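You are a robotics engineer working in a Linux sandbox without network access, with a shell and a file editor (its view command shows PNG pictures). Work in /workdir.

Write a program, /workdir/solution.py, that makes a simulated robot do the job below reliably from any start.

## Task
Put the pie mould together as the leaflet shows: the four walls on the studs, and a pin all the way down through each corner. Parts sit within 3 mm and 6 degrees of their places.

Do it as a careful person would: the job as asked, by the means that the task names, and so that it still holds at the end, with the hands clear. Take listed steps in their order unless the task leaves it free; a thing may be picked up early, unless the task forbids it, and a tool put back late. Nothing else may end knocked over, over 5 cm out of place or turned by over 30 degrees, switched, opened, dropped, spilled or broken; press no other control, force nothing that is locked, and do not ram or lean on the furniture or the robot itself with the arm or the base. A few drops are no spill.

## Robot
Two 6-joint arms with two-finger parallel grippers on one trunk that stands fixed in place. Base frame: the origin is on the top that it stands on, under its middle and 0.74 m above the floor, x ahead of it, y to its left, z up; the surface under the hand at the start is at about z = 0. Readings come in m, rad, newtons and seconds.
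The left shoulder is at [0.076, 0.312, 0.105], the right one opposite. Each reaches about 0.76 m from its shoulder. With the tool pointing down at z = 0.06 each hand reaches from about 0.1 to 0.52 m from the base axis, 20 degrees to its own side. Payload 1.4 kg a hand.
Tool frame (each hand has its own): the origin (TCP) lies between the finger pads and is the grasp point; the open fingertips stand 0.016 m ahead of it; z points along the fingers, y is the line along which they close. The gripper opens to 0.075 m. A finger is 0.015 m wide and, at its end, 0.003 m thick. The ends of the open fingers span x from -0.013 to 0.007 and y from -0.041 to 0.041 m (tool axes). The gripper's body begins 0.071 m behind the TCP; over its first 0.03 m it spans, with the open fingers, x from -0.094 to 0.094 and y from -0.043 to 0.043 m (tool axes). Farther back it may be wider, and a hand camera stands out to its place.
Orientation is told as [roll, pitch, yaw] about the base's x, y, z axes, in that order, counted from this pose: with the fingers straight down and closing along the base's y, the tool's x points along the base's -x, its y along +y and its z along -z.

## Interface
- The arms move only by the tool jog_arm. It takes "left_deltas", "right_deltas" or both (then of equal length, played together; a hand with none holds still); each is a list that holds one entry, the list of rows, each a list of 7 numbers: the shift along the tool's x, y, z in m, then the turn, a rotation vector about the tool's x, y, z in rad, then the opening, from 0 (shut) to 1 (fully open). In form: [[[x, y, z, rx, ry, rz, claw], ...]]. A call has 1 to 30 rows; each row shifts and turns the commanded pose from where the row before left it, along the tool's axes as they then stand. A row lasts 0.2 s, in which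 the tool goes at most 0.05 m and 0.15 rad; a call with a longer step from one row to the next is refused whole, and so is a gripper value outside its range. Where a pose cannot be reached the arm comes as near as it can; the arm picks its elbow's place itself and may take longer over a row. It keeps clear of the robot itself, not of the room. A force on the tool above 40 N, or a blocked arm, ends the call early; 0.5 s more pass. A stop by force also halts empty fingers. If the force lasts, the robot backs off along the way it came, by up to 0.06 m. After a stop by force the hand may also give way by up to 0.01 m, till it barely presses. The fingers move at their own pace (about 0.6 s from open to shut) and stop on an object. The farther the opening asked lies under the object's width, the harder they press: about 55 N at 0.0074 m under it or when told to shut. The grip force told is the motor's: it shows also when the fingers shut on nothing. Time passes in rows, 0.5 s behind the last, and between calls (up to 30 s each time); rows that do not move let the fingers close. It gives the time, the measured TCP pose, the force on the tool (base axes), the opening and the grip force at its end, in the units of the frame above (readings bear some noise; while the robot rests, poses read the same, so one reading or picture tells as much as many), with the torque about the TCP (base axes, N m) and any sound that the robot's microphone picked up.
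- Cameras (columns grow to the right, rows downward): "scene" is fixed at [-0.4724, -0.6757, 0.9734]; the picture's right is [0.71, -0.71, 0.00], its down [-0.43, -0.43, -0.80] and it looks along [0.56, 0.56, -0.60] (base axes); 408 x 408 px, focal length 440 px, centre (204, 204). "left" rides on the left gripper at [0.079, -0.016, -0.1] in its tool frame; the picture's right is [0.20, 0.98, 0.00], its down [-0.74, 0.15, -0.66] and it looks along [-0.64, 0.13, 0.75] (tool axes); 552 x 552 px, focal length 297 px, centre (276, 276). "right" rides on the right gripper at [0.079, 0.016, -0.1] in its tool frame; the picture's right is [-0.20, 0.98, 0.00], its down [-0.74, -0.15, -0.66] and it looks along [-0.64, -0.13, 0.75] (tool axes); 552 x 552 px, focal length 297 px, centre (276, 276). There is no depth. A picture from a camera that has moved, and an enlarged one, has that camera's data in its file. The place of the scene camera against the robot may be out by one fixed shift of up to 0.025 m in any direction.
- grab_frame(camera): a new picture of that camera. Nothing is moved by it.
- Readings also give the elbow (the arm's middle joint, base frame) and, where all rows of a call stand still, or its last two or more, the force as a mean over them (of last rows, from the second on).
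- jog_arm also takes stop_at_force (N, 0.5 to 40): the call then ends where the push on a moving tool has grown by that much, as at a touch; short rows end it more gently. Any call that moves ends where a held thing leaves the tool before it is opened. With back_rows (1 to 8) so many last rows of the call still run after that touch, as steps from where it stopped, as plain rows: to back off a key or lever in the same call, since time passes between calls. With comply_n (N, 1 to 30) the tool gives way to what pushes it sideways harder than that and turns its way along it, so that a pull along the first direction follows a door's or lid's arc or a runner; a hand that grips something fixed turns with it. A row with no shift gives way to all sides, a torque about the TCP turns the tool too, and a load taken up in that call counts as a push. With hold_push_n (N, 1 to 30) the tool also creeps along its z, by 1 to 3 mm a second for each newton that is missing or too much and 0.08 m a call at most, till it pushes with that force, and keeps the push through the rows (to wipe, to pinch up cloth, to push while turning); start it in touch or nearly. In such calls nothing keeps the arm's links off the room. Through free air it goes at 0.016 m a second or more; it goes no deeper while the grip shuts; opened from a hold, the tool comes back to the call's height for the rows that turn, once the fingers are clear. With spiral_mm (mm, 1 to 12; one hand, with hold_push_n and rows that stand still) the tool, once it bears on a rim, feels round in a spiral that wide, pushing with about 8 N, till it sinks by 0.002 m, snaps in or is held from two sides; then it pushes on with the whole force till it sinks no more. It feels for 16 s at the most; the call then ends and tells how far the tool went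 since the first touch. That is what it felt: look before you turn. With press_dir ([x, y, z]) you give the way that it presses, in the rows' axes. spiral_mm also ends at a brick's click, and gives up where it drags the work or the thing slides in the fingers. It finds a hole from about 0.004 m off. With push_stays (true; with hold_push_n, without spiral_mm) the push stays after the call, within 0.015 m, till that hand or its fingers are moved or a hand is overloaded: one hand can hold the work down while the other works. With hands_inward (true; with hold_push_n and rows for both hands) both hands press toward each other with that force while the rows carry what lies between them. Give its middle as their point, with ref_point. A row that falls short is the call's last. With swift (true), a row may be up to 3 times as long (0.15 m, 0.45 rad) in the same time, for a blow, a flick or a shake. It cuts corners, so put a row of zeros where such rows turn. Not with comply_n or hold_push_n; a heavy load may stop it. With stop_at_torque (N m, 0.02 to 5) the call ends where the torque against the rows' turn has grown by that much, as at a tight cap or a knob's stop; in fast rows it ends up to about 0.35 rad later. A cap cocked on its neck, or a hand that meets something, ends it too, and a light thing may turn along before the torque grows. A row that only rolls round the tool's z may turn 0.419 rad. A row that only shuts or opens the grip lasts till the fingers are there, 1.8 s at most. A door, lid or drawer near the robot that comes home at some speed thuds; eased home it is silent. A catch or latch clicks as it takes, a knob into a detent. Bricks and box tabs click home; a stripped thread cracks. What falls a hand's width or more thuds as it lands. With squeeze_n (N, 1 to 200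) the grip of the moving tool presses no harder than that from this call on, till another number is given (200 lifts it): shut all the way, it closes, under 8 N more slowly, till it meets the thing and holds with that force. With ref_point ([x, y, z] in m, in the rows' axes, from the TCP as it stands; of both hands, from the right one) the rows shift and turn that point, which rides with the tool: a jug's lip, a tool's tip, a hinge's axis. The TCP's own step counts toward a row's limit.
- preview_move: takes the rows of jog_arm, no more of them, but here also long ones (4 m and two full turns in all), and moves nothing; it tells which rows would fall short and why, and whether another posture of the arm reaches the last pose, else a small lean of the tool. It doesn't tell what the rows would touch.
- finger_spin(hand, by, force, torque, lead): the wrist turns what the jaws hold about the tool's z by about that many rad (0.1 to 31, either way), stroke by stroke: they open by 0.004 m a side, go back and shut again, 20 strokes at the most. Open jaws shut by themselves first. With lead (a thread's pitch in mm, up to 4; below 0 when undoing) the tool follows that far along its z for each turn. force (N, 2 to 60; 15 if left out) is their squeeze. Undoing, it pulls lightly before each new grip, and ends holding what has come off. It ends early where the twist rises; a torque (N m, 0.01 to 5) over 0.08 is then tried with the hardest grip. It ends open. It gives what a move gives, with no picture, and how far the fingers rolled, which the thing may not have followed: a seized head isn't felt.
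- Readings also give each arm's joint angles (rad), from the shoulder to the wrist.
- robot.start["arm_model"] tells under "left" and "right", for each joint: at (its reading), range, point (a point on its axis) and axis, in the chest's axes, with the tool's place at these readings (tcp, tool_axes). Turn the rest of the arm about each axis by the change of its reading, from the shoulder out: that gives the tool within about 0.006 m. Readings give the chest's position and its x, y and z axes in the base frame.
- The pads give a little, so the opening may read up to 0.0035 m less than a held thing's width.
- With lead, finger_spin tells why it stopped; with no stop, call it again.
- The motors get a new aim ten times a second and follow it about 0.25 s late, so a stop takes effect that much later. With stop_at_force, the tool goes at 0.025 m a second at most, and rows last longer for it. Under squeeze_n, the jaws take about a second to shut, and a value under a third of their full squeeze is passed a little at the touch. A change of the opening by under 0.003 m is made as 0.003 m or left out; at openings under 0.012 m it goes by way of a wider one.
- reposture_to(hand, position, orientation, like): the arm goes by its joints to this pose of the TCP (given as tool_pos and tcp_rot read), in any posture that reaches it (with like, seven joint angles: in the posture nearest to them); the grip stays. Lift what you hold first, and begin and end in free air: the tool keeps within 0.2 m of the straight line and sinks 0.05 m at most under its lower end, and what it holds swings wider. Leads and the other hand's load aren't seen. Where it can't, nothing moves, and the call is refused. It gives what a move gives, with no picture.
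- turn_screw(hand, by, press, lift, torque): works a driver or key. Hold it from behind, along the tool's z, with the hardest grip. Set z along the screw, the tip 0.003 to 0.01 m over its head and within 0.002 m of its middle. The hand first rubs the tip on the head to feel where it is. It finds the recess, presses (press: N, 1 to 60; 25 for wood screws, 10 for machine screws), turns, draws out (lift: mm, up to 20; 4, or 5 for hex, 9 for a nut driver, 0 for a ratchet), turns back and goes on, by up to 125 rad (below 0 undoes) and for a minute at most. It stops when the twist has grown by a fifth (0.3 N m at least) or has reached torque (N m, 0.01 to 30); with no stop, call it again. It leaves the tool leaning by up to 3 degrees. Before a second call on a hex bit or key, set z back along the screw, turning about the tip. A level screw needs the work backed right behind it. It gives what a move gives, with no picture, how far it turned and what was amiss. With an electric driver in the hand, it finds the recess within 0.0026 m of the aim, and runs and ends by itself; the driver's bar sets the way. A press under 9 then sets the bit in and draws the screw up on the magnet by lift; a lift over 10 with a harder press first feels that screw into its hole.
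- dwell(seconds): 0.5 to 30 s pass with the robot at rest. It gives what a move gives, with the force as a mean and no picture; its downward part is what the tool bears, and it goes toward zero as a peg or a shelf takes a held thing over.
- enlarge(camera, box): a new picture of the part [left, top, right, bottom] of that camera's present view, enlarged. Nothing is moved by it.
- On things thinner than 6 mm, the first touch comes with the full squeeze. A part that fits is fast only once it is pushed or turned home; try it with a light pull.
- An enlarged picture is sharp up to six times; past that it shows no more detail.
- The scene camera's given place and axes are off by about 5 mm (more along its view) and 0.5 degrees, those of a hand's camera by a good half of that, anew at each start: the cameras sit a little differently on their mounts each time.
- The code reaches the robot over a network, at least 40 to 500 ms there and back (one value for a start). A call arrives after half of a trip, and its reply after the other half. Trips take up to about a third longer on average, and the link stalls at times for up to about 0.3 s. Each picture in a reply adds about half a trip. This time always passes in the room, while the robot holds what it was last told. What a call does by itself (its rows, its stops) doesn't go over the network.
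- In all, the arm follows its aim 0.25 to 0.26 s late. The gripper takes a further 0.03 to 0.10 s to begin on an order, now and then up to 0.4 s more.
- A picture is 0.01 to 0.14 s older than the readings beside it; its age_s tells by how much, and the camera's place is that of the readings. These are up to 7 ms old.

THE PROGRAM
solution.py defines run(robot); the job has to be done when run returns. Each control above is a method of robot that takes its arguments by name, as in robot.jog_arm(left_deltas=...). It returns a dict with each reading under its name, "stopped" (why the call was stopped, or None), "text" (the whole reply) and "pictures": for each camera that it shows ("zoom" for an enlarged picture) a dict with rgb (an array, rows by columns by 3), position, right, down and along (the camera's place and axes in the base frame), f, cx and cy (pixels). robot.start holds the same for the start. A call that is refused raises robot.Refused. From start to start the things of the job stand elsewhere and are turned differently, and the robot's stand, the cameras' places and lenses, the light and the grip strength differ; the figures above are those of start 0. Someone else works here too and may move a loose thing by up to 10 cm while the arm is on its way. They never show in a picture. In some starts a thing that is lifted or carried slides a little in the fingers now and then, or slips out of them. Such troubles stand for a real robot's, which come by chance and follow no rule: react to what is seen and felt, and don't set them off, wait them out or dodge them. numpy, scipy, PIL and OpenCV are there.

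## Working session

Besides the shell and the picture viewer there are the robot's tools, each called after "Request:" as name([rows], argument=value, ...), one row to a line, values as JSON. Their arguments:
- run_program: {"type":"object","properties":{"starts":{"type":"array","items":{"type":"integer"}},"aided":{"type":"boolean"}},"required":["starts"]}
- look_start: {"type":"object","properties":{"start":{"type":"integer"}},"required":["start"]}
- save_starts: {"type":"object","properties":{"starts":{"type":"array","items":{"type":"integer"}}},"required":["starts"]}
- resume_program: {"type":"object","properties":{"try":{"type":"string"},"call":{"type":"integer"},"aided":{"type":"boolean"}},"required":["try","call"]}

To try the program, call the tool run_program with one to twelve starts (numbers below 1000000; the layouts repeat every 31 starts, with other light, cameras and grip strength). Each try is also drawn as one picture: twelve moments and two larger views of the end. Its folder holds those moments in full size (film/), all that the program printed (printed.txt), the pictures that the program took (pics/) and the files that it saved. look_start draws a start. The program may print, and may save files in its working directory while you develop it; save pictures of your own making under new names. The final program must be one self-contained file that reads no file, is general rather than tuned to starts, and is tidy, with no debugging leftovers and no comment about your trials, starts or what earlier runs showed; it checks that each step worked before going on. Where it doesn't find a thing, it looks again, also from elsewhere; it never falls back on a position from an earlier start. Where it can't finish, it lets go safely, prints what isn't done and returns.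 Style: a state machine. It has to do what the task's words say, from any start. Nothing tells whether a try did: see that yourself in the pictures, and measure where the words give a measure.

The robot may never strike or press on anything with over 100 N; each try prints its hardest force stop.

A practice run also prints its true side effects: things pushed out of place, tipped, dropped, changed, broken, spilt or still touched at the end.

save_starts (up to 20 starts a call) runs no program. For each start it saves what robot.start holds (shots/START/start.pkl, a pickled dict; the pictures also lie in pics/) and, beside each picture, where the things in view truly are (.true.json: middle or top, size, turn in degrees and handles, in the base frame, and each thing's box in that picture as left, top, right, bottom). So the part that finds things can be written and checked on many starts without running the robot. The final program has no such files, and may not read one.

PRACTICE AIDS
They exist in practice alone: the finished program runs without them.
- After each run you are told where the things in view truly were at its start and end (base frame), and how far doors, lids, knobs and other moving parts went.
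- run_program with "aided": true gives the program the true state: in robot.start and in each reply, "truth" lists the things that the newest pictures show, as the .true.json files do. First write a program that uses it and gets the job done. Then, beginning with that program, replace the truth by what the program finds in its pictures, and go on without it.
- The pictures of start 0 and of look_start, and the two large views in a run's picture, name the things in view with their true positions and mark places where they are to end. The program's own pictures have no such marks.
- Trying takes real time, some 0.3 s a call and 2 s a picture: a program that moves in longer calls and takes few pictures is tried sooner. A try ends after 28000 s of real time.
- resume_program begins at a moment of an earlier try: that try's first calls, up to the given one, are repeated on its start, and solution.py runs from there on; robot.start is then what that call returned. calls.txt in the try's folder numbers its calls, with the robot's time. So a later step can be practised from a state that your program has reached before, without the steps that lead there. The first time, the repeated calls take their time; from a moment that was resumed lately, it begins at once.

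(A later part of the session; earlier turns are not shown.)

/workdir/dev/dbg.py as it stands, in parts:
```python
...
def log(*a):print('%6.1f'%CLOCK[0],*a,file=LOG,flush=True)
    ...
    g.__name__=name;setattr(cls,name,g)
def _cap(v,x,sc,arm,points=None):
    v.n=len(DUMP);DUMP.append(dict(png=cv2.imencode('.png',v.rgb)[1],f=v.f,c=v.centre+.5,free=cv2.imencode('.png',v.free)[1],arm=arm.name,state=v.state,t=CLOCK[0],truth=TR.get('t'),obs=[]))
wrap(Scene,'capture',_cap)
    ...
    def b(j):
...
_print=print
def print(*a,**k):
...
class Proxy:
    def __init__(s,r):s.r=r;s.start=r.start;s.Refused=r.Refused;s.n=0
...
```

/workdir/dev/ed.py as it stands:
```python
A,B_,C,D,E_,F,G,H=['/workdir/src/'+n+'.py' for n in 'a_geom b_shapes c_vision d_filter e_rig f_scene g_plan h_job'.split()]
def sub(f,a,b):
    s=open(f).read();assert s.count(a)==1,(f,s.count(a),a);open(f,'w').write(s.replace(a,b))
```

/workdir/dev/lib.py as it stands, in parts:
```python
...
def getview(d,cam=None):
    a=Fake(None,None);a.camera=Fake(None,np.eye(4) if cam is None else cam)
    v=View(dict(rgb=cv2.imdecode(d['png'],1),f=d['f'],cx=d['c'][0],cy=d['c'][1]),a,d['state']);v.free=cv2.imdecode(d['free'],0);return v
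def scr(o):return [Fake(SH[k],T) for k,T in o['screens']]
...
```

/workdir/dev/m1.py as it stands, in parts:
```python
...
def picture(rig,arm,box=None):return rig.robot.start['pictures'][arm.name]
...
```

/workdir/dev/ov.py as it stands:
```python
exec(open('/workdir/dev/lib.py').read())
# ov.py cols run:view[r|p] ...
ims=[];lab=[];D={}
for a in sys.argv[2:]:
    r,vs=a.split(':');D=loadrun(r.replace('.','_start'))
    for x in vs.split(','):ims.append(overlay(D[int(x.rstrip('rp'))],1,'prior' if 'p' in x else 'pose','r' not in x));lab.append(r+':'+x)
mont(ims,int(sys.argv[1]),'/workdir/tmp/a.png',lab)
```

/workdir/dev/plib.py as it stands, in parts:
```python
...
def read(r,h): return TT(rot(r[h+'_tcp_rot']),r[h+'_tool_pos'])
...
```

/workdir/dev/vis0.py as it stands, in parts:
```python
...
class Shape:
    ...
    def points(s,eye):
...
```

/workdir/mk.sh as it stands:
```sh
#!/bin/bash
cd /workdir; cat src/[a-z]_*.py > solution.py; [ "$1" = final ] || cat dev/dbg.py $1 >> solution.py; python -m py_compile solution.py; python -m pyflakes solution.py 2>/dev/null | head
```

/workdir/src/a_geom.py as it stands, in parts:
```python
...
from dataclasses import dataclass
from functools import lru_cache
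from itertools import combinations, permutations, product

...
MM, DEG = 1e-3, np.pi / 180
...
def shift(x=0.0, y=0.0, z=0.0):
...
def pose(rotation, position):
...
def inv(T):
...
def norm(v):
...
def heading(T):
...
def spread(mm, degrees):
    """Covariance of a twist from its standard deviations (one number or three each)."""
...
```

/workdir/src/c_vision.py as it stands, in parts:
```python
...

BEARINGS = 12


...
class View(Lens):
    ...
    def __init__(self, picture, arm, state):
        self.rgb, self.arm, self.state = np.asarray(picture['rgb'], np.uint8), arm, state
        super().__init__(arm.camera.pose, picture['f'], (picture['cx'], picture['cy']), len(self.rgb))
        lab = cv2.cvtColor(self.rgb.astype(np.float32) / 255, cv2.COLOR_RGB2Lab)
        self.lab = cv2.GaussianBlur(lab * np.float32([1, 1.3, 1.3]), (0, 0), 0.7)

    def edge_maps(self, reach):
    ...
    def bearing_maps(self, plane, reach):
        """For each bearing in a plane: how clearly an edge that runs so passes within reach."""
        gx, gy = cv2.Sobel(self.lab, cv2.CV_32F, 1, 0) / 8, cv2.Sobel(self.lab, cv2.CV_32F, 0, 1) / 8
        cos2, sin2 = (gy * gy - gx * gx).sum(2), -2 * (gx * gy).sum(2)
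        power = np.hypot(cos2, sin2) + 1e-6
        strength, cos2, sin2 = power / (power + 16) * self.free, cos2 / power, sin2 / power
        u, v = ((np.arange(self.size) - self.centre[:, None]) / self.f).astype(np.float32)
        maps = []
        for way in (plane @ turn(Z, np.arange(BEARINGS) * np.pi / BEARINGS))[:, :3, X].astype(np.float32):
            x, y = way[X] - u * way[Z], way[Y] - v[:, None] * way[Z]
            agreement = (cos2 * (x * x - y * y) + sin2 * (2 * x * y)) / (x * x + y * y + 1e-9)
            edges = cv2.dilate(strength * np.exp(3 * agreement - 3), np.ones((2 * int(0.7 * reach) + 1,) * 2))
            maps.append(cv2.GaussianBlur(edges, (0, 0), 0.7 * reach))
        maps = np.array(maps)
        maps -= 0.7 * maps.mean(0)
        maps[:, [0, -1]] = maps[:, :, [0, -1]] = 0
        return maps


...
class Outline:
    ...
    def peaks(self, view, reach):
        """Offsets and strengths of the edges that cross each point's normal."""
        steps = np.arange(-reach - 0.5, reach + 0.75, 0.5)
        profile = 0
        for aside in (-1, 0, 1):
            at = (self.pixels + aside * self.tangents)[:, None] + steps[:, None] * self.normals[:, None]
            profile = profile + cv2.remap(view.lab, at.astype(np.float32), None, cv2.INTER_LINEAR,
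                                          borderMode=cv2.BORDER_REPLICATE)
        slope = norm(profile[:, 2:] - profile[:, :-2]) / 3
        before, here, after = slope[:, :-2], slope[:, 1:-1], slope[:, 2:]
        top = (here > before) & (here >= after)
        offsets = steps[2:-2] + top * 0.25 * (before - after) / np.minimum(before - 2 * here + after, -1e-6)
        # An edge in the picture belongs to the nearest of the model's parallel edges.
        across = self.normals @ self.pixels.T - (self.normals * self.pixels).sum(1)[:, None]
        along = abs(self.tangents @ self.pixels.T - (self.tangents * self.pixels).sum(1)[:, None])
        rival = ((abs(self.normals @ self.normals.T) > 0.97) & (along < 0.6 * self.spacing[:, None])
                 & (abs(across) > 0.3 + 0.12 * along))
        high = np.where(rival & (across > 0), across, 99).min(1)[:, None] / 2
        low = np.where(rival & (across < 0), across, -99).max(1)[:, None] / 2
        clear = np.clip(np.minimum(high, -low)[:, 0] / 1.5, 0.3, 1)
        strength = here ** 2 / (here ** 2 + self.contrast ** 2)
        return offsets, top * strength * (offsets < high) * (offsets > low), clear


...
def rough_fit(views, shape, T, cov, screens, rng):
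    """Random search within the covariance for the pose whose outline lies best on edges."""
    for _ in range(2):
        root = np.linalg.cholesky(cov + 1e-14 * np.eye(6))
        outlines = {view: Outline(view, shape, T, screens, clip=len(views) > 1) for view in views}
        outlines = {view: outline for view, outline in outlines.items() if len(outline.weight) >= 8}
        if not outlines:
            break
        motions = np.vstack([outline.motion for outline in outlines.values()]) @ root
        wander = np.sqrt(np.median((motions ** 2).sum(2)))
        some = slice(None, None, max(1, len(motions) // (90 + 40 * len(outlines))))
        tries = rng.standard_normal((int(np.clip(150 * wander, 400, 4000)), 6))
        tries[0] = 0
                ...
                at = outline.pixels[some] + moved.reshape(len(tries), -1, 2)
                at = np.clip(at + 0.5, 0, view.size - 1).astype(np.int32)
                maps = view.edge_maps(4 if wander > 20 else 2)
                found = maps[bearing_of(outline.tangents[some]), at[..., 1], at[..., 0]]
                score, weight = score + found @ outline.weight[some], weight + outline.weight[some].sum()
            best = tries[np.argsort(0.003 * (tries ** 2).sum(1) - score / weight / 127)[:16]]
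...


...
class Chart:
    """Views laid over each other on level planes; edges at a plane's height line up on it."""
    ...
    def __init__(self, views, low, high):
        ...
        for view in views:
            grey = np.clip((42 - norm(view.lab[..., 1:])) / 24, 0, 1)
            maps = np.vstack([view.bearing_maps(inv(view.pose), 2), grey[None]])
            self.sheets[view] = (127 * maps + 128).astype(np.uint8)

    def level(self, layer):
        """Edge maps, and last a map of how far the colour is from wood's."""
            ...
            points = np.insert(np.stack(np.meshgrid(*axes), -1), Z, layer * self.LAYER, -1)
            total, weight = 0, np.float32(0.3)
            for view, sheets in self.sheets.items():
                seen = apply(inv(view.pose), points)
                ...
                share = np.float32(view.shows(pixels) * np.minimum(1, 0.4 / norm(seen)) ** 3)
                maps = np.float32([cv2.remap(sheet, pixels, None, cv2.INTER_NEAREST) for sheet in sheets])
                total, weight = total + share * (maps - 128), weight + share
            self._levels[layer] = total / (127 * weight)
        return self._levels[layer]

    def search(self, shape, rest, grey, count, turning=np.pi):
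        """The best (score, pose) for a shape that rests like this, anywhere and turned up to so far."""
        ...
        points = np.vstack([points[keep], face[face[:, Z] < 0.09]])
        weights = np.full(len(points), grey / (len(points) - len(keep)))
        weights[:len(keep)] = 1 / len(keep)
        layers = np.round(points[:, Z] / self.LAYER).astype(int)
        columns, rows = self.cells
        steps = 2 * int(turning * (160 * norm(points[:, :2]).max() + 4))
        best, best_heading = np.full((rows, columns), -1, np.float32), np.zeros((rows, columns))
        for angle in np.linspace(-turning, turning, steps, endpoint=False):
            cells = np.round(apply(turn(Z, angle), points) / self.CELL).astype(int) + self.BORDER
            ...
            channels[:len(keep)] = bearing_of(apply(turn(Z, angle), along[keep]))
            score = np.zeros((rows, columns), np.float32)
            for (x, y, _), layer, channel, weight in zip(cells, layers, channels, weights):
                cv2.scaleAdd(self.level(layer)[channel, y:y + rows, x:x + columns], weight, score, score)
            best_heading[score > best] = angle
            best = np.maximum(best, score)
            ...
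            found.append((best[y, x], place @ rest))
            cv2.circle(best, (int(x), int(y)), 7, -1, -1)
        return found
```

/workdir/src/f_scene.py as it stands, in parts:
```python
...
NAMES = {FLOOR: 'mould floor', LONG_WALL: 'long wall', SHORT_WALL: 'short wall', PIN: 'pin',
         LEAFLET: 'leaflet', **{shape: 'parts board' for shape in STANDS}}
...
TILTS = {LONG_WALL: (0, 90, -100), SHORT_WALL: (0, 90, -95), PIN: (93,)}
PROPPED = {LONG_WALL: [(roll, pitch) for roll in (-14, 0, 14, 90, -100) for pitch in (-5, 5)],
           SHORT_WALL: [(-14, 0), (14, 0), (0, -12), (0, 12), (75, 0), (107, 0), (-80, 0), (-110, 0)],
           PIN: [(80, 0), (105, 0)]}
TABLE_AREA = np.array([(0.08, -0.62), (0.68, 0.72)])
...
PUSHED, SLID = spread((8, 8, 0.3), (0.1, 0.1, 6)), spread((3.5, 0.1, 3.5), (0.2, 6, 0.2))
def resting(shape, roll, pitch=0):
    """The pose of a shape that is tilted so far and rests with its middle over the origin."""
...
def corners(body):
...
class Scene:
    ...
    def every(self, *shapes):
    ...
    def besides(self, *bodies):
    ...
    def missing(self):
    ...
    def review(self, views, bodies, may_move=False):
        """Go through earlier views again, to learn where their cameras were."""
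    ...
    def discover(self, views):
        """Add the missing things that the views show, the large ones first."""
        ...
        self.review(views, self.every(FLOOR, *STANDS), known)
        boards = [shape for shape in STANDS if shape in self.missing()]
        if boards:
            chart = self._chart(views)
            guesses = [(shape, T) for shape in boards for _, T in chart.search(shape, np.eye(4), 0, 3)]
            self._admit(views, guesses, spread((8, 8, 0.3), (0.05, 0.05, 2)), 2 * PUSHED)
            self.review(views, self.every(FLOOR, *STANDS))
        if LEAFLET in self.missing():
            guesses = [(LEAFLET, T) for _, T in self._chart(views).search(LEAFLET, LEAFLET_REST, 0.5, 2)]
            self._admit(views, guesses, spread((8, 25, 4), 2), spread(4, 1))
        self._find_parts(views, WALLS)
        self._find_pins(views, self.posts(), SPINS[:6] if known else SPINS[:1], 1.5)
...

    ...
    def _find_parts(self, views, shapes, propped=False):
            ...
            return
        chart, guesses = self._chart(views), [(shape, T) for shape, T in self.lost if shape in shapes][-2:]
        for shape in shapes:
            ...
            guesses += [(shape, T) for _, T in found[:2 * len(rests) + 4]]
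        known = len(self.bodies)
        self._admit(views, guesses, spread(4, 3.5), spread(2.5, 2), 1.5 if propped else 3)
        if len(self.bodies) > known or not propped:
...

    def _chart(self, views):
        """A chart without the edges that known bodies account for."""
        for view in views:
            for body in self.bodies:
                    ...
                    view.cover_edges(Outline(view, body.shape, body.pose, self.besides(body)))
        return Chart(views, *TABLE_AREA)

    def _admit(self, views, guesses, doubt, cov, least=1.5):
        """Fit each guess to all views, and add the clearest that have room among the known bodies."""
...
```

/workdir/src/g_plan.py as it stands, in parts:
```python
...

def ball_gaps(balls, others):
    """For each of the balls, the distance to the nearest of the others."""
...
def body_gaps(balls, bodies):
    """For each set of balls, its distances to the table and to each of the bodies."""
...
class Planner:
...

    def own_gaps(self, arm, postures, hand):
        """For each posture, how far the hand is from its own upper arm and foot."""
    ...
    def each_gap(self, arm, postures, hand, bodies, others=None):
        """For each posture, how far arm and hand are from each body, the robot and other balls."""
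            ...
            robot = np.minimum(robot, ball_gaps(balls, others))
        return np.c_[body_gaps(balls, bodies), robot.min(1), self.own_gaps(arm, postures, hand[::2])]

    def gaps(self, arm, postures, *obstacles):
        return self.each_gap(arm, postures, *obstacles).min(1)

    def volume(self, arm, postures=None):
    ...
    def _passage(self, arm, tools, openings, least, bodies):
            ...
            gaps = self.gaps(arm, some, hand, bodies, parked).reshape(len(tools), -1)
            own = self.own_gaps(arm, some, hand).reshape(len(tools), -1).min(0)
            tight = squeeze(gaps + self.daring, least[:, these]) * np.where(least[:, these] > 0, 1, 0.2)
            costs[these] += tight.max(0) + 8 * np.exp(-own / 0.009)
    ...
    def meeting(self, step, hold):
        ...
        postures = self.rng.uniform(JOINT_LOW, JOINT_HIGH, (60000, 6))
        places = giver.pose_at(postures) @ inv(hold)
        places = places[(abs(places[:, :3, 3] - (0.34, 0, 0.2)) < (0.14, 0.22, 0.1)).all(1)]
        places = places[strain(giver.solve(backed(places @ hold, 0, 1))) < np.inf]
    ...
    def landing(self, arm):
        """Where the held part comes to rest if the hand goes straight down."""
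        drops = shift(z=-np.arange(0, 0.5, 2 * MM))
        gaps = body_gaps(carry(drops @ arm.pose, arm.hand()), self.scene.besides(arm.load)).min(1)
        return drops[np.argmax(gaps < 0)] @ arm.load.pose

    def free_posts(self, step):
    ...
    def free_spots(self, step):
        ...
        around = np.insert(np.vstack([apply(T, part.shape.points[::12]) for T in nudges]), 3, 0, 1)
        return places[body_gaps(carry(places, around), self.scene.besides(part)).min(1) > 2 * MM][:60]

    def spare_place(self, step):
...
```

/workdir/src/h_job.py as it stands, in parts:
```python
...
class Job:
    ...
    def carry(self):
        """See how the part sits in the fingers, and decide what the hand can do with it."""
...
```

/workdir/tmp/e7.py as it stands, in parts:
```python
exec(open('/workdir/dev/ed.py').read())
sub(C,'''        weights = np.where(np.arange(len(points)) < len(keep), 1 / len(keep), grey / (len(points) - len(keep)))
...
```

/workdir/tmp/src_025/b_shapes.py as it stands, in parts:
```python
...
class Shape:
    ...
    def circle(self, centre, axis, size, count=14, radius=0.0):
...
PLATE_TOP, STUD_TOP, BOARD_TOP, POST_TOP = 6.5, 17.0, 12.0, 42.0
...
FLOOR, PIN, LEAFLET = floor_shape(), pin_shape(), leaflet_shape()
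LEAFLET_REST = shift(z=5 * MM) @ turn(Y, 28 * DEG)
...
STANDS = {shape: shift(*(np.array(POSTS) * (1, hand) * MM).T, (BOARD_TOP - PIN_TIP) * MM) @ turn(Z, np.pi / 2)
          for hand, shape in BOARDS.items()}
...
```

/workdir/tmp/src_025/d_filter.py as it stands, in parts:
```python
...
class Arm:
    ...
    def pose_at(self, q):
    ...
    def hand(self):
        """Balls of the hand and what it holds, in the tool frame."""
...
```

```bash
cd /workdir; cp -r src tmp/src_031; cat > dev/m2.py <<'EOF'
import tracemalloc,resource
src=open('/workdir/dev/m1.py').read();head,tail=src.split('for n in map(int,sys.argv[1:]):')
exec(head)
PK={}
def track(cls,name):
    f=getattr(cls,name)
    def g(*a,**k):
        tracemalloc.reset_peak();b=tracemalloc.get_traced_memory()[0];r=f(*a,**k);PK[name]=max(PK.get(name,0),(tracemalloc.get_traced_memory()[1]-b)>>20);return r
    setattr(cls,name,g)
for n in('route','steps','turning','meeting','viewpoints','slot_costs','spare_place'):track(Planner,n)
tracemalloc.start()
exec('for n in map(int,sys.argv[1:]):'+tail)
_print(PK,resource.getrusage(0).ru_maxrss//1024)
EOF
mkdir -p tmp/mockA; (MOCKDIR=/workdir/tmp/mockA OMP_NUM_THREADS=1 python dev/m2.py 2 > tmp/m2.txt 2>&1 &); for r in 031_start164 031_start165 031_start167 031_start170; do OMP_NUM_THREADS=1 python dev/disc.py $r | tail -n 2; done; cat tmp/m2.txt
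```

```text
031_start164 done (347, 504) cpu 47 missing []
   mould[323 125 8] parts[303 -254 21] parts[298 374 19] leafl[626 383 125] short[332 -125 22] long [178 -145 44] short[296 202 14] long [341 394 44] pin[223 465 51] pin[240 -352 52] pin[270 -295 52] pin[260 412 51]
031_start165 done (342, 499) cpu 49 missing []
   mould[368 -14 7] parts[315 267 20] parts[361 -339 20] leafl[597 281 124] long [244 429 39] short[227 140 43] long [164 -219 10] short[342 -235 42] pin[233 351 52] pin[274 301 52] pin[292 -434 51] pin[325 -379 51]
031_start167 done (345, 643) cpu 62 missing []
   mould[295 -121 7] parts[290 228 20] parts[303 -377 20] leafl[592 259 127] long [353 -385 44] short[158 -428 44] long [312 290 44] short[409 193 44] pin[211 -450 52] pin[258 -406 52] pin[207 310 52] pin[249 261 52]
031_start170 done (341, 498) cpu 54 missing []
   mould[318 58 7] parts[327 -190 20] parts[309 367 21] leafl[577 358 128] long [440 -92 43] short[205 -101 42] short[216 354 44] long [263 544 33] pin[285 -222 51] pin[240 -268 51] pin[234 457 52] pin[271 404 52]
The pie mould is put together.
2 sim 447 cpu 208 pics 100
{'slot_costs': 19, 'steps': 35, 'meeting': 12, 'viewpoints': 365, 'route': 10, 'spare_place': 239} 569
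```

```bash
cd /workdir; cat > tmp/e8.py <<'EOF'
exec(open('/workdir/dev/ed.py').read())
sub(G,'''def ball_gaps(balls, others):''','''def in_batches(function, items, size=30):
    """The same as function(items), in less memory."""
    return np.concatenate([function(items[i:i + size]) for i in range(0, max(len(items), 1), size)])


def ball_gaps(balls, others):''')
sub(G,'''        return self.each_gap(arm, postures, *obstacles).min(1)
''','''        return in_batches(lambda some: self.each_gap(arm, some, *obstacles).min(1), postures)
''')
sub(G,'''            own = self.own_gaps(arm, some, hand).reshape(len(tools), -1).min(0)
''','''            own = in_batches(partial(self.own_gaps, arm, hand), some).reshape(len(tools), -1).min(0)
''')
sub(G,'''    def own_gaps(self, arm, postures, hand):''','''    def own_gaps(self, arm, hand, postures):''')
sub(G,'''self.own_gaps(arm, postures, hand[::2])''','''self.own_gaps(arm, hand[::2], postures)''')
sub(A,'''from functools import lru_cache
''','''from functools import lru_cache, partial
''')
sub(G,'''        places = giver.pose_at(postures) @ inv(hold)
''','''        places = in_batches(giver.pose_at, postures, 5000) @ inv(hold)
''')
sub(G,'''        return places[body_gaps(carry(places, around), self.scene.besides(part)).min(1) > 2 * MM][:60]
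''','''        gaps = in_batches(lambda some: body_gaps(carry(some, around), self.scene.besides(part)), places)
        return places[gaps.min(1) > 2 * MM][:60]
''')
sub(G,'''        drops = shift(z=-np.arange(0, 0.5, 2 * MM))
        gaps = body_gaps(carry(drops @ arm.pose, arm.hand()), self.scene.besides(arm.load)).min(1)
        return drops[np.argmax(gaps < 0)] @ arm.load.pose
''','''        drops, hand = shift(z=-np.arange(0, 0.5, 2 * MM)), carry(arm.pose, arm.hand())
        gaps = in_batches(lambda some: body_gaps(carry(some, hand), self.scene.besides(arm.load)), drops)
        return drops[np.argmax(gaps.min(1) < 0)] @ arm.load.pose
''')
# vision
sub(C,'''BEARINGS = 12
''','''BEARINGS, LAB_SCALE = 12, 128
''')
sub(C,'''        self.rgb, self.arm, self.state = np.asarray(picture['rgb'], np.uint8), arm, state
        super().__init__(arm.camera.pose, picture['f'], (picture['cx'], picture['cy']), len(self.rgb))
        lab = cv2.cvtColor(self.rgb.astype(np.float32) / 255, cv2.COLOR_RGB2Lab)
        self.lab = cv2.GaussianBlur(lab * np.float32([1, 1.3, 1.3]), (0, 0), 0.7)
''','''        super().__init__(arm.camera.pose, picture['f'], (picture['cx'], picture['cy']), len(picture['rgb']))
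        lab = cv2.cvtColor(np.float32(picture['rgb']) / 255, cv2.COLOR_RGB2Lab)
        lab = cv2.GaussianBlur(lab * np.float32([1, 1.3, 1.3]), (0, 0), 0.7)
        self.lab, self.arm, self.state = (LAB_SCALE * lab).astype(np.int16), arm, state
''')
sub(C,'''        """For each bearing in a plane: how clearly an edge that runs so passes within reach."""
        gx, gy = cv2.Sobel(self.lab, cv2.CV_32F, 1, 0) / 8, cv2.Sobel(self.lab, cv2.CV_32F, 0, 1) / 8
''','''        """For each bearing in a plane, at half size: how clearly an edge that runs so is within reach."""
        gx, gy = (cv2.Sobel(self.lab, cv2.CV_32F, i, 1 - i) / (8 * LAB_SCALE) for i in (1, 0))
''')
sub(C,'''            maps.append(cv2.GaussianBlur(edges, (0, 0), 0.7 * reach))
''','''            maps.append(cv2.GaussianBlur(edges, (0, 0), 0.7 * reach)[::2, ::2].copy())
''')
sub(C,'''        profile = 0
''','''        profile = np.float32(0)
''')
sub(C,'''        slope = norm(profile[:, 2:] - profile[:, :-2]) / 3
''','''        slope = norm(profile[:, 2:] - profile[:, :-2]) / (3 * LAB_SCALE)
''')
sub(C,'''                at = np.clip(at + 0.5, 0, view.size - 1).astype(np.int32)
                maps = view.edge_maps(4 if wander > 20 else 2)
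''','''                maps = view.edge_maps(4 if wander > 20 else 2)
                at = np.clip(at / 2 + 0.5, 0, maps.shape[1] - 1).astype(np.int32)
''')
sub(C,'''            grey = np.clip((42 - norm(view.lab[..., 1:])) / 24, 0, 1)
''','''            grey = np.clip((42 - norm(view.lab[::2, ::2, 1:] / LAB_SCALE)) / 24, 0, 1)
''')
sub(C,'''            total, weight = 0, np.float32(0.3)
''','''            total, weight = np.zeros((BEARINGS + 1, *points.shape[:2]), np.float32), np.float32(0.3)
''')
sub(C,'''                maps = np.float32([cv2.remap(sheet, pixels, None, cv2.INTER_NEAREST) for sheet in sheets])
                total, weight = total + share * (maps - 128), weight + share
            self._levels[layer] = total / (127 * weight)
''','''                for channel, sheet in zip(total, sheets):
                    channel += share * (cv2.remap(sheet, pixels / 2, None, cv2.INTER_LINEAR) - np.float32(128))
                weight = weight + share
            self._levels[layer] = np.round(total / weight).astype(np.int16)
''')
sub(C,'''        weights = np.full(len(points), grey / (len(points) - len(keep)))
        weights[:len(keep)] = 1 / len(keep)
''','')
sub(C,'''            score = np.zeros((rows, columns), np.float32)
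            for (x, y, _), layer, channel, weight in zip(cells, layers, channels, weights):
                cv2.scaleAdd(self.level(layer)[channel, y:y + rows, x:x + columns], weight, score, score)
''','''            edges, colour = np.zeros((2, rows, columns), np.int16)
            for (x, y, _), layer, channel in zip(cells, layers, channels):
                total = colour if channel < 0 else edges
                total += self.level(layer)[channel, y:y + rows, x:x + columns]
            score = edges / np.float32(len(keep)) + colour * np.float32(grey / (len(points) - len(keep)))
''')
sub(C,'''        best, best_heading = np.full((rows, columns), -1, np.float32), np.zeros((rows, columns))
''','''        best, best_heading = np.full((rows, columns), -128, np.float32), np.zeros((rows, columns))
''')
sub(C,'''            cv2.circle(best, (int(x), int(y)), 7, -1, -1)
''','''            cv2.circle(best, (int(x), int(y)), 7, -128, -1)
''')
# one chart at a time
sub(F,'''        boards = [shape for shape in STANDS if shape in self.missing()]
        if boards:
            chart = self._chart(views)
            guesses = [(shape, T) for shape in boards for _, T in chart.search(shape, np.eye(4), 0, 3)]
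            self._admit(views, guesses, spread((8, 8, 0.3), (0.05, 0.05, 2)), 2 * PUSHED)
            self.review(views, self.every(FLOOR, *STANDS))
        if LEAFLET in self.missing():
            guesses = [(LEAFLET, T) for _, T in self._chart(views).search(LEAFLET, LEAFLET_REST, 0.5, 2)]
            self._admit(views, guesses, spread((8, 25, 4), 2), spread(4, 1))
''','''        boards = {shape: [np.eye(4)] for shape in STANDS if shape in self.missing()}
        if boards:
            self._admit(views, self._guess(views, boards, 3), spread((8, 8, 0.3), (0.05, 0.05, 2)), 2 * PUSHED)
            self.review(views, self.every(FLOOR, *STANDS))
        if LEAFLET in self.missing():
            guesses = self._guess(views, {LEAFLET: [LEAFLET_REST]}, 2, 0.5)
            self._admit(views, guesses, spread((8, 25, 4), 2), spread(4, 1))
''')
s=open(F).read();i=s.index('        chart, guesses = self._chart(views), [(shape, T) for shape, T in self.lost');j=s.index('        known = len(self.bodies)\n')
s=s[:i]+'''        rests = {shape: [shift(z=z) @ resting(shape, tilt) for tilt in TILTS[shape] for z in (0, BOARD_TOP * MM)]
                 + [resting(shape, *tilts) for tilts in PROPPED[shape] if propped] for shape in shapes}
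        guesses = [(shape, T) for shape, T in self.lost if shape in shapes][-2:] + self._guess(views, rests, 4)
'''+s[j:]
open(F,'w').write(s)
sub(F,'''    def _chart(self, views):
        """A chart without the edges that known bodies account for."""
''','''    def _guess(self, views, rests, count, grey=0):
        """Likely poses for shapes that rest in these ways, from the edges that no known body accounts for."""
''')
sub(F,'''        return Chart(views, *TABLE_AREA)
''','''        chart, guesses = Chart(views, *TABLE_AREA), []
        for shape, own in rests.items():
            found = [guess for rest in own for guess in chart.search(shape, rest, grey, count)]
            found.sort(key=lambda guess: -guess[0])
            guesses += [(shape, T) for _, T in found[:2 * len(own) + 4]]
        return guesses
''')
EOF
python tmp/e8.py; sed -i "s/    v.n=len(DUMP);DUMP.append(dict(png=cv2.imencode('.png',v.rgb)\[1\],/    v.n=len(DUMP);DUMP.append(dict(png=PNG[0],/; s/^def _cap(/PNG=[None];wrap(Rig,'picture',lambda r,x,*a:PNG.__setitem__(0,cv2.imencode('.png',np.uint8(r['rgb']))[1]))\ndef _cap(/" dev/dbg.py; sed -i "s/    v=View(dict(rgb=cv2.imdecode(d\['png'\],1),f=d\['f'\],cx=d\['c'\]\[0\],cy=d\['c'\]\[1\]),a,d\['state'\]);/    rgb=cv2.imdecode(d['png'],1);v=View(dict(rgb=rgb,f=d['f'],cx=d['c'][0],cy=d['c'][1]),a,d['state']);v.rgb=rgb;/" dev/lib.py; ./mk.sh;  (MOCKDIR=/workdir/tmp/mockA OMP_NUM_THREADS=1 python dev/m2.py 2 > tmp/m2.txt 2>&1 &); for r in 031_start164 031_start165 031_start167 031_start170; do OMP_NUM_THREADS=1 python dev/disc.py $r | tail -n 3; done; cat tmp/m2.txt
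```

```text
views (156, 162)
031_start164 done (191, 250) cpu 56 missing []
   mould[328 125 8] parts[307 -254 20] parts[302 375 19] leafl[626 384 127] short[336 -125 22] long [182 -146 42] short[300 202 13] long [344 394 43] pin[245 -353 52] pin[227 465 51] pin[274 -296 52] pin[264 412 51]
views (156, 166)
031_start165 done (189, 248) cpu 55 missing []
   mould[369 -14 7] parts[315 267 20] parts[361 -340 20] leafl[597 281 124] long [245 428 39] short[227 140 43] long [164 -220 10] short[341 -235 42] pin[233 350 52] pin[274 301 52] pin[292 -435 51] pin[325 -380 51]
views (155, 161)
031_start167 done (189, 248) cpu 64 missing []
   mould[295 -121 7] parts[290 228 20] parts[303 -377 20] leafl[591 259 126] long [353 -385 44] short[158 -428 44] long [312 290 44] short[409 193 44] pin[211 -450 52] pin[206 310 52] pin[258 -406 52] pin[248 261 52]
views (156, 161)
031_start170 done (167, 249) cpu 47 missing []
   mould[310 60 8] parts[319 -187 21] parts[298 370 21] leafl[570 365 126] long [252 546 32] long [433 -87 45] short[206 358 43] short[199 -96 43] pin[276 -218 52] pin[222 459 52] pin[259 407 52] pin[232 -265 52]
```

```bash
cd /workdir; sleep 20; cat tmp/m2.txt; ls -d runs/0[2-3]*/dump.pkl | tr '\n' ' '; cat > dev/disc2.py <<'EOF'
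__name__='x';exec(open('/workdir/dev/disc.py').read())
import re
for r in sys.argv[1:]:
    old=[]
    for l in open(f'/workdir/runs/{r}/log.txt'):
        m=re.search(r'found (\D+)\d+ \[(.*?)\] yaw (\S+) tilt (\S+)',l)
        if m:old.append((m[1],np.array(m[2].split(),float),float(m[3]),float(m[4])))
        elif old:break
    try:sc,V=replay(r)
    except Exception as e:print(r,'skip',e);continue
    sc.discover(V);new=[(NAMES[b.shape].replace('mould ','').replace(' wall',''),corners(b).mean(0),heading(b.pose)/DEG,np.arctan2(b.pose[2,1],b.pose[2,2])/DEG) for b in sc.bodies]
    off=new[0][1]-old[0][1];out=[]
    for n,p,y,t in old:
        c=[o for o in new if o[0]==n]
        if not c:out.append(n+' MISSING');continue
        o=min(c,key=lambda o:norm(o[1]-off-p));d=norm(o[1]-off-p);dy=(o[2]-y+180)%360-180
        if n in('floor','pin'):dy=(dy+90)%180-90
        if d>.008 or abs(dy)>6 or abs(o[3]-t)>6:out.append('%s d%.0f yaw%.0f tilt%.0f'%(n,d*1000,dy,o[3]-t))
    print(r,len(old),len(new),(off*1000).round(),out,rss()[1],flush=True)
EOF
```

```text
The pie mould is put together.
2 sim 447 cpu 264 pics 100
{'slot_costs': 2, 'steps': 3, 'meeting': 4, 'viewpoints': 47, 'route': 10, 'spare_place': 12} 178
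runs/020_start49/dump.pkl runs/020_start50/dump.pkl runs/020_start58/dump.pkl runs/021_start63/dump.pkl runs/021_start68/dump.pkl runs/021_start69/dump.pkl runs/021_start81/dump.pkl runs/022_start73/dump.pkl runs/022_start74/dump.pkl runs/022_start77/dump.pkl runs/022_start78/dump.pkl runs/022_start83/dump.pkl runs/022_start88/dump.pkl runs/023_start79/dump.pkl runs/023_start82/dump.pkl runs/023_start84/dump.pkl runs/023_start86/dump.pkl runs/023_start87/dump.pkl runs/023_start91/dump.pkl runs/023_start92/dump.pkl runs/025_start111/dump.pkl runs/025_start120/dump.pkl runs/025_start123/dump.pkl runs/025_start92/dump.pkl runs/025_start93/dump.pkl runs/025_start94/dump.pkl runs/028_start106/dump.pkl runs/028_start119/dump.pkl runs/028_start125/dump.pkl runs/028_start154/dump.pkl runs/029_start95/dump.pkl runs/029_start96/dump.pkl runs/029_start97/dump.pkl runs/029_start98/dump.pkl runs/030_start100/dump.pkl runs/030_start101/dump.pkl runs/030_start95/dump.pkl runs/030_start99/dump.pkl runs/031_start164/dump.pkl runs/031_start165/dump.pkl runs/031_start167/dump.pkl runs/031_start169/dump.pkl runs/031_start170/dump.pkl runs/031_start172/dump.pkl runs/031_start175/dump.pkl 
```

```bash
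cd /workdir; export OMP_NUM_THREADS=1 OPENBLAS_NUM_THREADS=1; python dev/disc2.py 031_start172 031_start175 031_start169 030_start100 030_start101 030_start99 029_start95 029_start96 029_start97 029_start98 > tmp/dA.txt 2>&1 & python dev/disc2.py 028_start106 028_start119 028_start125 028_start154 025_start111 025_start120 025_start93 023_start79 023_start82 023_start84 > tmp/dB.txt 2>&1 & 
grep -n -E "PRINT|SURVEY|FETCH|LINE_UP|HAND_OVER|SET_ASIDE|found long|STOP" runs/031_start165/log.txt | cut -c1-160 | head -40; grep -B14 "missed the pin" runs/031_start167/log.txt | cut -c1-150; grep -B22 "does not sit" runs/031_start175/log.txt | cut -c1-170
```

```text
1:   0.0 SURVEY
6:  30.9    found long4 [ 0.164 -0.22   0.01 ] yaw -92 tilt 91 None on None
7:  30.9    found long5 [0.245 0.428 0.039] yaw 17 tilt -2 None on None
14:  30.9 FETCH long5 left slot 1 cost 0.9 grip[-4.1 0.4 52.5 0.0 165.0 0.0] 0.034
25:  55.5 LINE_UP long5 left slot 1 cost 1.0 grip[-4.1 0.4 52.5 0.0 165.0 0.0] 0.034
27:  60.7    STOP stopped in row 4 (left hand): the held thing left the tool; the commanded pose is now the measured one
28:  60.7 PRINT Setback in line_up: stopped in row 4 (left hand): the held thing left the tool; the commanded pose is now the measured one.
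30:  60.7 PRINT Setback in recover: the long wall is not where it was.
32:  60.7 SURVEY
38: 119.3    found long4 [ 0.164 -0.22   0.01 ] yaw -92 tilt 91 None on None
45: 119.3    found long12 [0.283 0.401 0.019] yaw 1 tilt 75 None on None
46: 119.3 FETCH long4 right slot 0 cost 14.1 grip[-20.0 20.5 1.5 90.0 0.0 0.0] 0.024
52: 162.6 PRINT Setback in fetch: the long wall has moved.
54: 162.6 FETCH long4 right slot 0 cost 13.8 grip[0.0 20.5 1.5 90.0 0.0 0.0] 0.024
67: 201.7 HAND_OVER long4 right slot 0 cost 13.9 grip[0.0 20.5 1.5 90.0 0.0 0.0] 0.024
69: 211.7    STOP stopped in row 18 (right hand): the held thing left the tool; the commanded pose is now the measured one
70: 211.7 PRINT Setback in hand_over: stopped in row 18 (right hand): the held thing left the tool; the commanded pose is now the measured one.
72: 211.7 PRINT Setback in recover: the long wall is not where it was.
74: 211.7 SURVEY
86: 271.1    found long12 [0.283 0.401 0.019] yaw 1 tilt 75 None on None
87: 271.1    found long13 [ 0.225 -0.009  0.022] yaw -150 tilt 89 None on None
88: 271.1 FETCH long13 left slot 0 cost 13.3 grip[0.0 20.5 1.5 0.0 127.3 -127.3] 0.024
103: 335.8 HAND_OVER long13 left slot 0 cost 13.2 grip[0.0 20.5 1.5 0.0 127.3 -127.3] 0.024
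120: 395.1 LINE_UP long13 right slot 0 cost 13.2 grip[4.1 0.4 52.5 178.5 0.0 -23.5] 0.034
171: 486.2 FETCH long12 left slot 1 cost 14.2 grip[0.0 20.5 1.5 0.0 127.3 -127.3] 0.024
185: 530.3 HAND_OVER long12 left slot 1 cost 14.4 grip[0.0 20.5 1.5 0.0 127.3 -127.3] 0.024
201: 577.5 LINE_UP long12 right slot 1 cost 14.4 grip[-8.0 0.4 53.5 0.0 150.0 0.0] 0.034
239: 643.8 FETCH short6 left slot 1 cost 0.5 grip[4.1 0.4 52.5 178.5 0.0 -23.5] 0.034
253: 677.6 LINE_UP short6 left slot 1 cost 0.5 grip[4.1 0.4 52.5 178.5 0.0 -23.5] 0.034
285: 734.0 FETCH short7 left slot 0 cost 1.6 grip[-4.3 0.4 55.1 0.0 135.0 0.0] 0.034
300: 769.0 LINE_UP short7 left slot 0 cost 1.6 grip[-4.3 0.4 55.1 0.0 135.0 0.0] 0.034
340: 831.1 FETCH pin10 right slot 1 cost 1.7 grip[7.8 0.0 6.5 166.3 0.0 -68.9] 0.026
356: 875.8 LINE_UP pin10 right slot 1 cost 1.7 grip[7.8 0.0 6.5 166.3 0.0 -68.9] 0.026
405: 933.9 FETCH pin11 right slot 0 cost 1.8 grip[7.8 0.0 6.5 166.3 0.0 -68.9] 0.026
420: 973.6 LINE_UP pin11 right slot 0 cost 1.8 grip[7.8 0.0 6.5 166.3 0.0 -68.9] 0.026
453:1024.9 FETCH pin9 left slot 2 cost 2.4 grip[-4.6 0.0 8.3 0.0 165.0 0.0] 0.026
469:1065.0 LINE_UP pin9 left slot 2 cost 2.4 grip[-4.6 0.0 8.3 0.0 165.0 0.0] 0.026
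511:1122.5 FETCH pin8 left slot 3 cost 3.3 grip[0.2 0.0 9.6 178.5 0.0 23.5] 0.026
529:1170.4 LINE_UP pin8 left slot 3 cost 3.1 grip[0.2 0.0 9.6 178.5 0.0 23.5] 0.026
585:1251.5 PRINT The pie mould is put together.
 684.8    v86 r x1.6 parts board1 q0.50 n135 d[1.1 3.1 2.7 0.2 -0.1 -0.2] 
 684.8    v86 r x1.6 pin11 q0.59 n73 d[2.9 -0.4 0.2 -1.3 -0.1 -3.2] 
 684.8   grasp right pin11 grip[-7.8 0.0 6.5 0.0 135.0 0.0] 0.026 up
 684.8    route r 1 [ 1.15  0.59  1.21  0.52 -0.29 -0.29]
 691.9    v87 r x1.0 pin11 q0.70 n60 d[1.8 0.8 3.5 0.3 -0.3 0.7] 
 695.6    glide r miss [0.5 1.4 2.1] 0.4deg F [4. 8. 2.]
 697.7    glide r miss [ 0.9 -0.9 -4.5] 0.3deg F [0. 2. 1.]
 699.6    glide r miss [ 0.8  0.8 -1. ] 0.2deg F [-1. -3. -1.]
 702.6    glide r miss [0.3 1.  2.7] 0.4deg F [1. 2. 0.]
 704.7    glide r miss [ 1.8 -0.5  2.7] 0.2deg F [2. 4. 1.]
 706.7    glide r miss [ 0.1  0.2 -0.1] 0.2deg F [ 2.  2. -0.]
 708.8    grip r 0 -> 0.0083 53.1
 710.8    grip r 0.026 -> 0.0263 0.0
 713.5    glide r miss [ 0.5  0.1 -3.8] 0.4deg F [2. 6. 2.]
 713.5 PRINT Setback in fetch: the fingers missed the pin.
--
 721.0   grasp right pin11 grip[-7.8 0.0 6.5 0.0 135.0 0.0] 0.026 up
 721.0    route r 1 [ 1.15  0.6   1.17  0.55 -0.29 -0.3 ]
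 727.9    v89 r x1.0 pin11 q0.72 n59 d[1.0 -1.2 2.1 -0.1 -0.2 -0.2] 
 732.1    glide r miss [2.4 0.8 1.5] 0.6deg F [3. 4. 2.]
 734.2    glide r miss [ 1.4 -0.1 -0.4] 0.3deg F [1. 2. 1.]
 736.3    glide r miss [ 0.3 -0.3 -1.9] 0.3deg F [-0. -2. -2.]
 739.3    glide r miss [ 1.1  1.3 -1. ] 0.4deg F [2. 3. 1.]
 741.3    glide r miss [0.4 1.4 1.1] 0.4deg F [2. 4. 0.]
 743.2    glide r miss [ 0.8  0.  -2.3] 0.2deg F [-0.  1.  1.]
 745.4    glide r miss [ 0.4 -0.2 -3.2] 0.3deg F [2. 4. 1.]
 747.4    glide r miss [ 0.3  0.1 -1.7] 0.2deg F [1. 3. 2.]
 749.4    grip r 0 -> 0.0083 53.2
 751.3    grip r 0.026 -> 0.0263 0.0
 754.2    glide r miss [-1.2  0.3  0.7] 0.1deg F [4. 7. 2.]
 754.2 PRINT Setback in fetch: the fingers missed the pin.
 173.5    glide l miss [-0.   1.  -1.6] 0.3deg F [ 4. -4. -0.]
 175.6    glide l miss [-0.5  0.   0.8] 0.1deg F [ 1. -3. -1.]
 175.6    route r 1 [ 0.04 -0.3   2.16  0.85 -0.6  -0.23]
 182.3    v29 r x2.6 floor0 q0.64 n405 d[0.7 -0.4 0.5 0.3 -0.1 0.3] 
 182.3    v29 r x2.6 long6 q0.71 n184 d[-0.2 0.0 -2.1 -0.5 0.7 0.5] hold[0.6 0.8 3.1 -1.1 -0.6 0.4]
 182.3    v30 l x1.4 floor0 q0.65 n162 d[0.3 1.2 0.6 0.2 -0.1 0.1] 
 182.3    v30 l x1.4 long6 q0.47 n78 d[-0.5 -0.5 -0.2 0.0 0.1 -0.0] hold[0.9 0.6 3.3 -1.0 -0.6 0.5]
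 189.6    glide l miss [ 0.1  1.3 -2.3] 0.5deg F [-1.  2. -4.]
 191.6    glide l miss [ 0.8 -0.2 -1.2] 0.1deg F [ 3. -4. -2.]
 193.6    glide l miss [0.8 0.6 0.4] 0.3deg F [ 0. -2. -2.]
 195.6    glide l miss [-0.5 -0.7  0.2] 0.3deg F [-3.  4. -4.]
 195.6    v31 r x2.6 floor0 q0.64 n412 d[-0.0 0.1 0.0 0.1 -0.0 -0.0] 
 195.6    v31 r x2.6 long6 q0.72 n181 d[0.4 -0.2 0.4 -0.3 0.1 0.3] hold[0.6 0.6 3.2 -1.0 -0.5 0.4]
 195.6    v32 l x1.3 floor0 q0.65 n165 d[0.3 0.9 0.3 0.1 -0.1 -0.0] 
 195.6    v32 l x1.3 long6 q0.51 n79 d[-0.3 -0.7 -0.2 -0.2 0.1 -0.3] hold[0.9 0.5 3.5 -0.9 -0.4 0.5]
 195.6 LOWER
 205.3    glide l miss [-1.3  0.7  5.2] 0.4deg F [-7.  8. -4.]
 205.3    v33 r x2.6 floor0 q0.60 n397 d[0.0 -0.0 -0.1 0.0 -0.0 -0.0] 
 205.3    v33 r x2.6 long6 q0.74 n143 d[0.3 -0.3 1.0 -0.3 -0.0 0.2] hold[0.7 0.5 3.1 -0.8 -0.4 0.5]
 205.3    v34 l x1.3 floor0 q0.67 n178 d[-0.2 0.5 0.3 0.1 0.1 0.1] 
 205.3    v34 l x1.3 long6 q0.53 n78 d[-0.3 -0.4 -0.2 -0.2 -0.1 -0.0] hold[0.9 0.4 3.3 -0.8 -0.6 0.5]
 205.3    berth long6 None -0.6 0.7 2.9 -0.2 -0.5 0.1
 205.3 PRINT Setback in lower: the long wall does not sit on the studs.
```

```bash
cd /workdir; python - <<'EOF'
import glob,re,collections
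C=collections.defaultdict(list)
for f in glob.glob('runs/0[23]*/log.txt'):
    g=None
    for l in open(f):
        m=re.search(r'grasp \w+ pin\d+ grip\[(.*?)\]',l)
        if m:g=m[1].split()[2]
        elif 'grasp' in l:g=None
        m=re.search(r'grip [lr] 0 -> (\S+)',l)
        if m and g:C[g].append(round(float(m[1])*1000,1));g=None
for k,v in C.items():print(k,len(v),sorted(v)[:3],sorted(v)[-8:])
EOF
sleep 480; cat tmp/dA.txt tmp/dB.txt
```

```text
8.3 83 [3.1, 3.1, 3.1] [3.5, 3.5, 3.5, 3.5, 3.5, 3.5, 3.5, 3.5]
6.5 38 [3.0, 3.1, 3.1] [3.5, 3.5, 3.5, 8.0, 8.3, 8.3, 8.7, 19.9]
7.6 47 [3.1, 3.1, 3.2] [3.4, 3.4, 3.4, 3.4, 3.4, 3.4, 3.4, 3.4]
9.6 11 [3.1, 3.2, 3.2] [3.3, 3.4, 3.4, 3.4, 3.4, 3.4, 3.4, 3.5]
-27.0 5 [0.0, 0.0, 0.0] [0.0, 0.0, 0.0, 3.1, 3.2]
8.5 3 [3.3, 3.4, 3.4] [3.3, 3.4, 3.4]
-32.5 2 [2.9, 3.1] [2.9, 3.1]
-53.0 2 [0.0, 3.2] [0.0, 3.2]
-40.0 4 [0.0, 0.0, 0.0] [0.0, 0.0, 0.0, 0.0]
-47.5 1 [0.0] [0.0]
bare (10, 10)
loaded (96, 96)
031_start172 12 12 [ 1.  0. -0.] [] 249
031_start175 12 12 [-2.  0. -1.] [] 252
031_start169 12 12 [ 0.  0. -0.] [] 254
030_start100 12 12 [-1.  0.  0.] [] 254
030_start101 12 12 [ 0. -0. -0.] [] 278
030_start99 12 12 [-0.  2. -0.] [] 326
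029_start95 12 12 [-1.  1. -0.] [] 326
bare (10, 11)
loaded (96, 96)
028_start106 12 12 [1. 0. 0.] [] 247
028_start119 12 12 [0. 0. 0.] [] 247
028_start125 12 12 [0. 0. 0.] [] 253
028_start154 12 12 [ 0. -0.  0.] [] 253
025_start111 12 12 [-0. -0.  0.] [] 253
025_start120 12 12 [ 1. -4.  0.] [] 253
```

```bash
cd /workdir; grep -n -B12 -E "grip [lr] 0 -> 0.0(08|19)" runs/0[23]*/log.txt | grep -E "grasp|grip [lr]| v[0-9]" | cut -c1-170; sed -n '/754.2 PRINT/,+22p' runs/031_start167/log.txt | cut -c1-150; python dev/ov.py 2 031.167:86,87,88,89 && echo ok
```

```text
runs/020_start58/log.txt-547- 863.7    v160 r x1.8 parts board1 q0.58 n170 d[-0.4 1.1 1.7 0.1 0.2 -0.4] 
runs/020_start58/log.txt-548- 863.7    v160 r x1.8 pin14 q0.26 n68 UNSEEN d[2.0 0.7 -0.1 -0.7 0.4 -6.5] 
runs/020_start58/log.txt-550- 869.2    v161 r x1.0 parts board1 q0.72 n190 d[-0.1 0.4 0.1 -0.1 0.1 0.2] 
runs/020_start58/log.txt-551- 869.2    v161 r x1.0 pin14 q0.50 n54 d[1.3 0.3 -0.2 0.1 -0.6 10.0] 
runs/020_start58/log.txt-552- 869.2   grasp right pin14 grip[7.8 0.0 6.5 166.3 0.0 -68.9] 0.026 up
runs/020_start58/log.txt-554- 872.8    v162 r x1.0 pin14 q0.50 n58 d[-0.7 -0.1 1.3 -0.2 0.3 0.2] 
runs/020_start58/log.txt:558: 880.2    grip r 0 -> 0.0199 53.4
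runs/020_start58/log.txt-760-1263.4    v256 r x1.6 pin19 q0.39 n70 UNSEEN d[3.5 0.6 0.5 -1.1 1.5 3.7] 
runs/020_start58/log.txt-762-1269.4    v257 r x1.0 parts board1 q0.69 n187 d[1.1 0.2 0.1 -0.2 -0.1 0.2] 
runs/020_start58/log.txt-763-1269.4    v257 r x1.0 pin19 q0.44 n62 d[0.5 0.5 -0.1 -1.4 -0.4 22.5] 
runs/020_start58/log.txt-764-1269.4   grasp right pin19 grip[7.8 0.0 6.5 166.3 0.0 -68.9] 0.026 up
runs/020_start58/log.txt-766-1272.8    v258 r x1.0 pin19 q0.52 n59 d[-0.7 -0.4 1.6 0.6 0.0 3.7] 
runs/020_start58/log.txt:772:1282.7    grip r 0 -> 0.0087 53.3
runs/031_start167/log.txt-328- 684.8    v86 r x1.6 parts board1 q0.50 n135 d[1.1 3.1 2.7 0.2 -0.1 -0.2] 
runs/031_start167/log.txt-329- 684.8    v86 r x1.6 pin11 q0.59 n73 d[2.9 -0.4 0.2 -1.3 -0.1 -3.2] 
runs/031_start167/log.txt-330- 684.8   grasp right pin11 grip[-7.8 0.0 6.5 0.0 135.0 0.0] 0.026 up
runs/031_start167/log.txt-332- 691.9    v87 r x1.0 pin11 q0.70 n60 d[1.8 0.8 3.5 0.3 -0.3 0.7] 
runs/031_start167/log.txt:339: 708.8    grip r 0 -> 0.0083 53.1
runs/031_start167/log.txt-347- 721.0    v88 r x1.8 pin11 q0.51 n72 d[0.4 -0.1 -0.1 -0.0 0.5 -0.3] 
runs/031_start167/log.txt-348- 721.0   grasp right pin11 grip[-7.8 0.0 6.5 0.0 135.0 0.0] 0.026 up
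runs/031_start167/log.txt-350- 727.9    v89 r x1.0 pin11 q0.72 n59 d[1.0 -1.2 2.1 -0.1 -0.2 -0.2] 
runs/031_start167/log.txt:359: 749.4    grip r 0 -> 0.0083 53.2
runs/031_start172/log.txt-406- 813.2    v95 l x2.2 parts board1 q0.64 n124 d[-0.6 1.2 1.9 0.0 0.0 -0.2] 
runs/031_start172/log.txt-407- 813.2    v95 l x2.2 pin9 q0.67 n67 d[1.4 -0.8 -0.1 -0.3 0.8 3.6] 
runs/031_start172/log.txt-408- 813.2   grasp left pin9 grip[7.8 0.0 6.5 166.3 0.0 -68.9] 0.026 up
runs/031_start172/log.txt-410- 820.0    v96 l x1.0 pin9 q0.70 n57 d[-1.5 2.3 2.8 0.8 0.2 -1.0] 
runs/031_start172/log.txt:415: 833.4    grip l 0 -> 0.008 54.8
 754.2 PRINT Setback in fetch: the fingers missed the pin.
 754.2 RECOVER
 754.2 FETCH pin11 right slot 0 cost 3.2 grip[-7.8 0.0 6.5 0.0 135.0 0.0] 0.026
 754.2    route r 1 [1.2  0.5  1.36 0.41 0.08 0.49]
 758.6    v90 r x1.7 parts board1 q0.48 n142 d[-0.5 1.0 1.3 0.1 -0.0 -0.0] 
 758.6    v90 r x1.7 pin11 q0.50 n67 d[-1.0 -1.9 -0.2 0.3 -0.1 -2.6] 
 758.6   grasp right pin11 grip[-7.8 0.0 6.5 0.0 135.0 0.0] 0.026 up
 758.6    route r 1 [ 1.15  0.59  1.2   0.53 -0.27 -0.26]
 764.2    v91 r x1.0 pin11 q0.62 n58 d[0.8 -1.7 1.6 1.4 0.0 4.5] 
 767.9    glide r miss [ 2.3 -0.7  2. ] 0.7deg F [-4. -6. -3.]
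 769.9    glide r miss [1.3 0.4 0.8] 0.3deg F [-2. -5. -1.]
 771.8    glide r miss [-0.  -0.4 -2.1] 0.2deg F [-1. -3. -1.]
 775.0    glide r miss [ 0.4  0.9 -3.3] 0.3deg F [1. 4. 1.]
 777.0    glide r miss [ 0.3  0.4 -2.7] 0.3deg F [-1. -2. -1.]
 779.0    glide r miss [ 0.7  0.9 -0.4] 0.4deg F [-1. -4. -1.]
 780.9    grip r 0 -> 0.0032 53.2
 787.2    glide r miss [-0.3 -0.5  0.4] 0.3deg F [-2. -3. -3.]
 790.1    glide r miss [0.1 0.3 1.5] 0.5deg F [2. 5. 2.]
 790.1    v92 r x1.4 pin11 q0.63 n50 d[-2.0 -0.7 -0.2 -0.5 -1.7 0.0] hold[1.6 -0.6 -1.0 0.2 -1.0 -0.2]
 790.1 LINE_UP pin11 right slot 0 cost 3.1 grip[-7.8 0.0 6.5 0.0 135.0 0.0] 0.026
 790.1    route r 1 [0.72 0.05 1.68 0.72 0.49 0.61]
 797.4    v93 r x1.0 floor0 q0.57 n203 d[-2.3 -1.3 -0.8 -0.3 0.2 -0.4] 
 797.4    v93 r x1.0 long5 q0.54 n12 UNSEEN d[-0.1 -0.0 -0.0 -0.3 0.0 -0.2] 
ok
```

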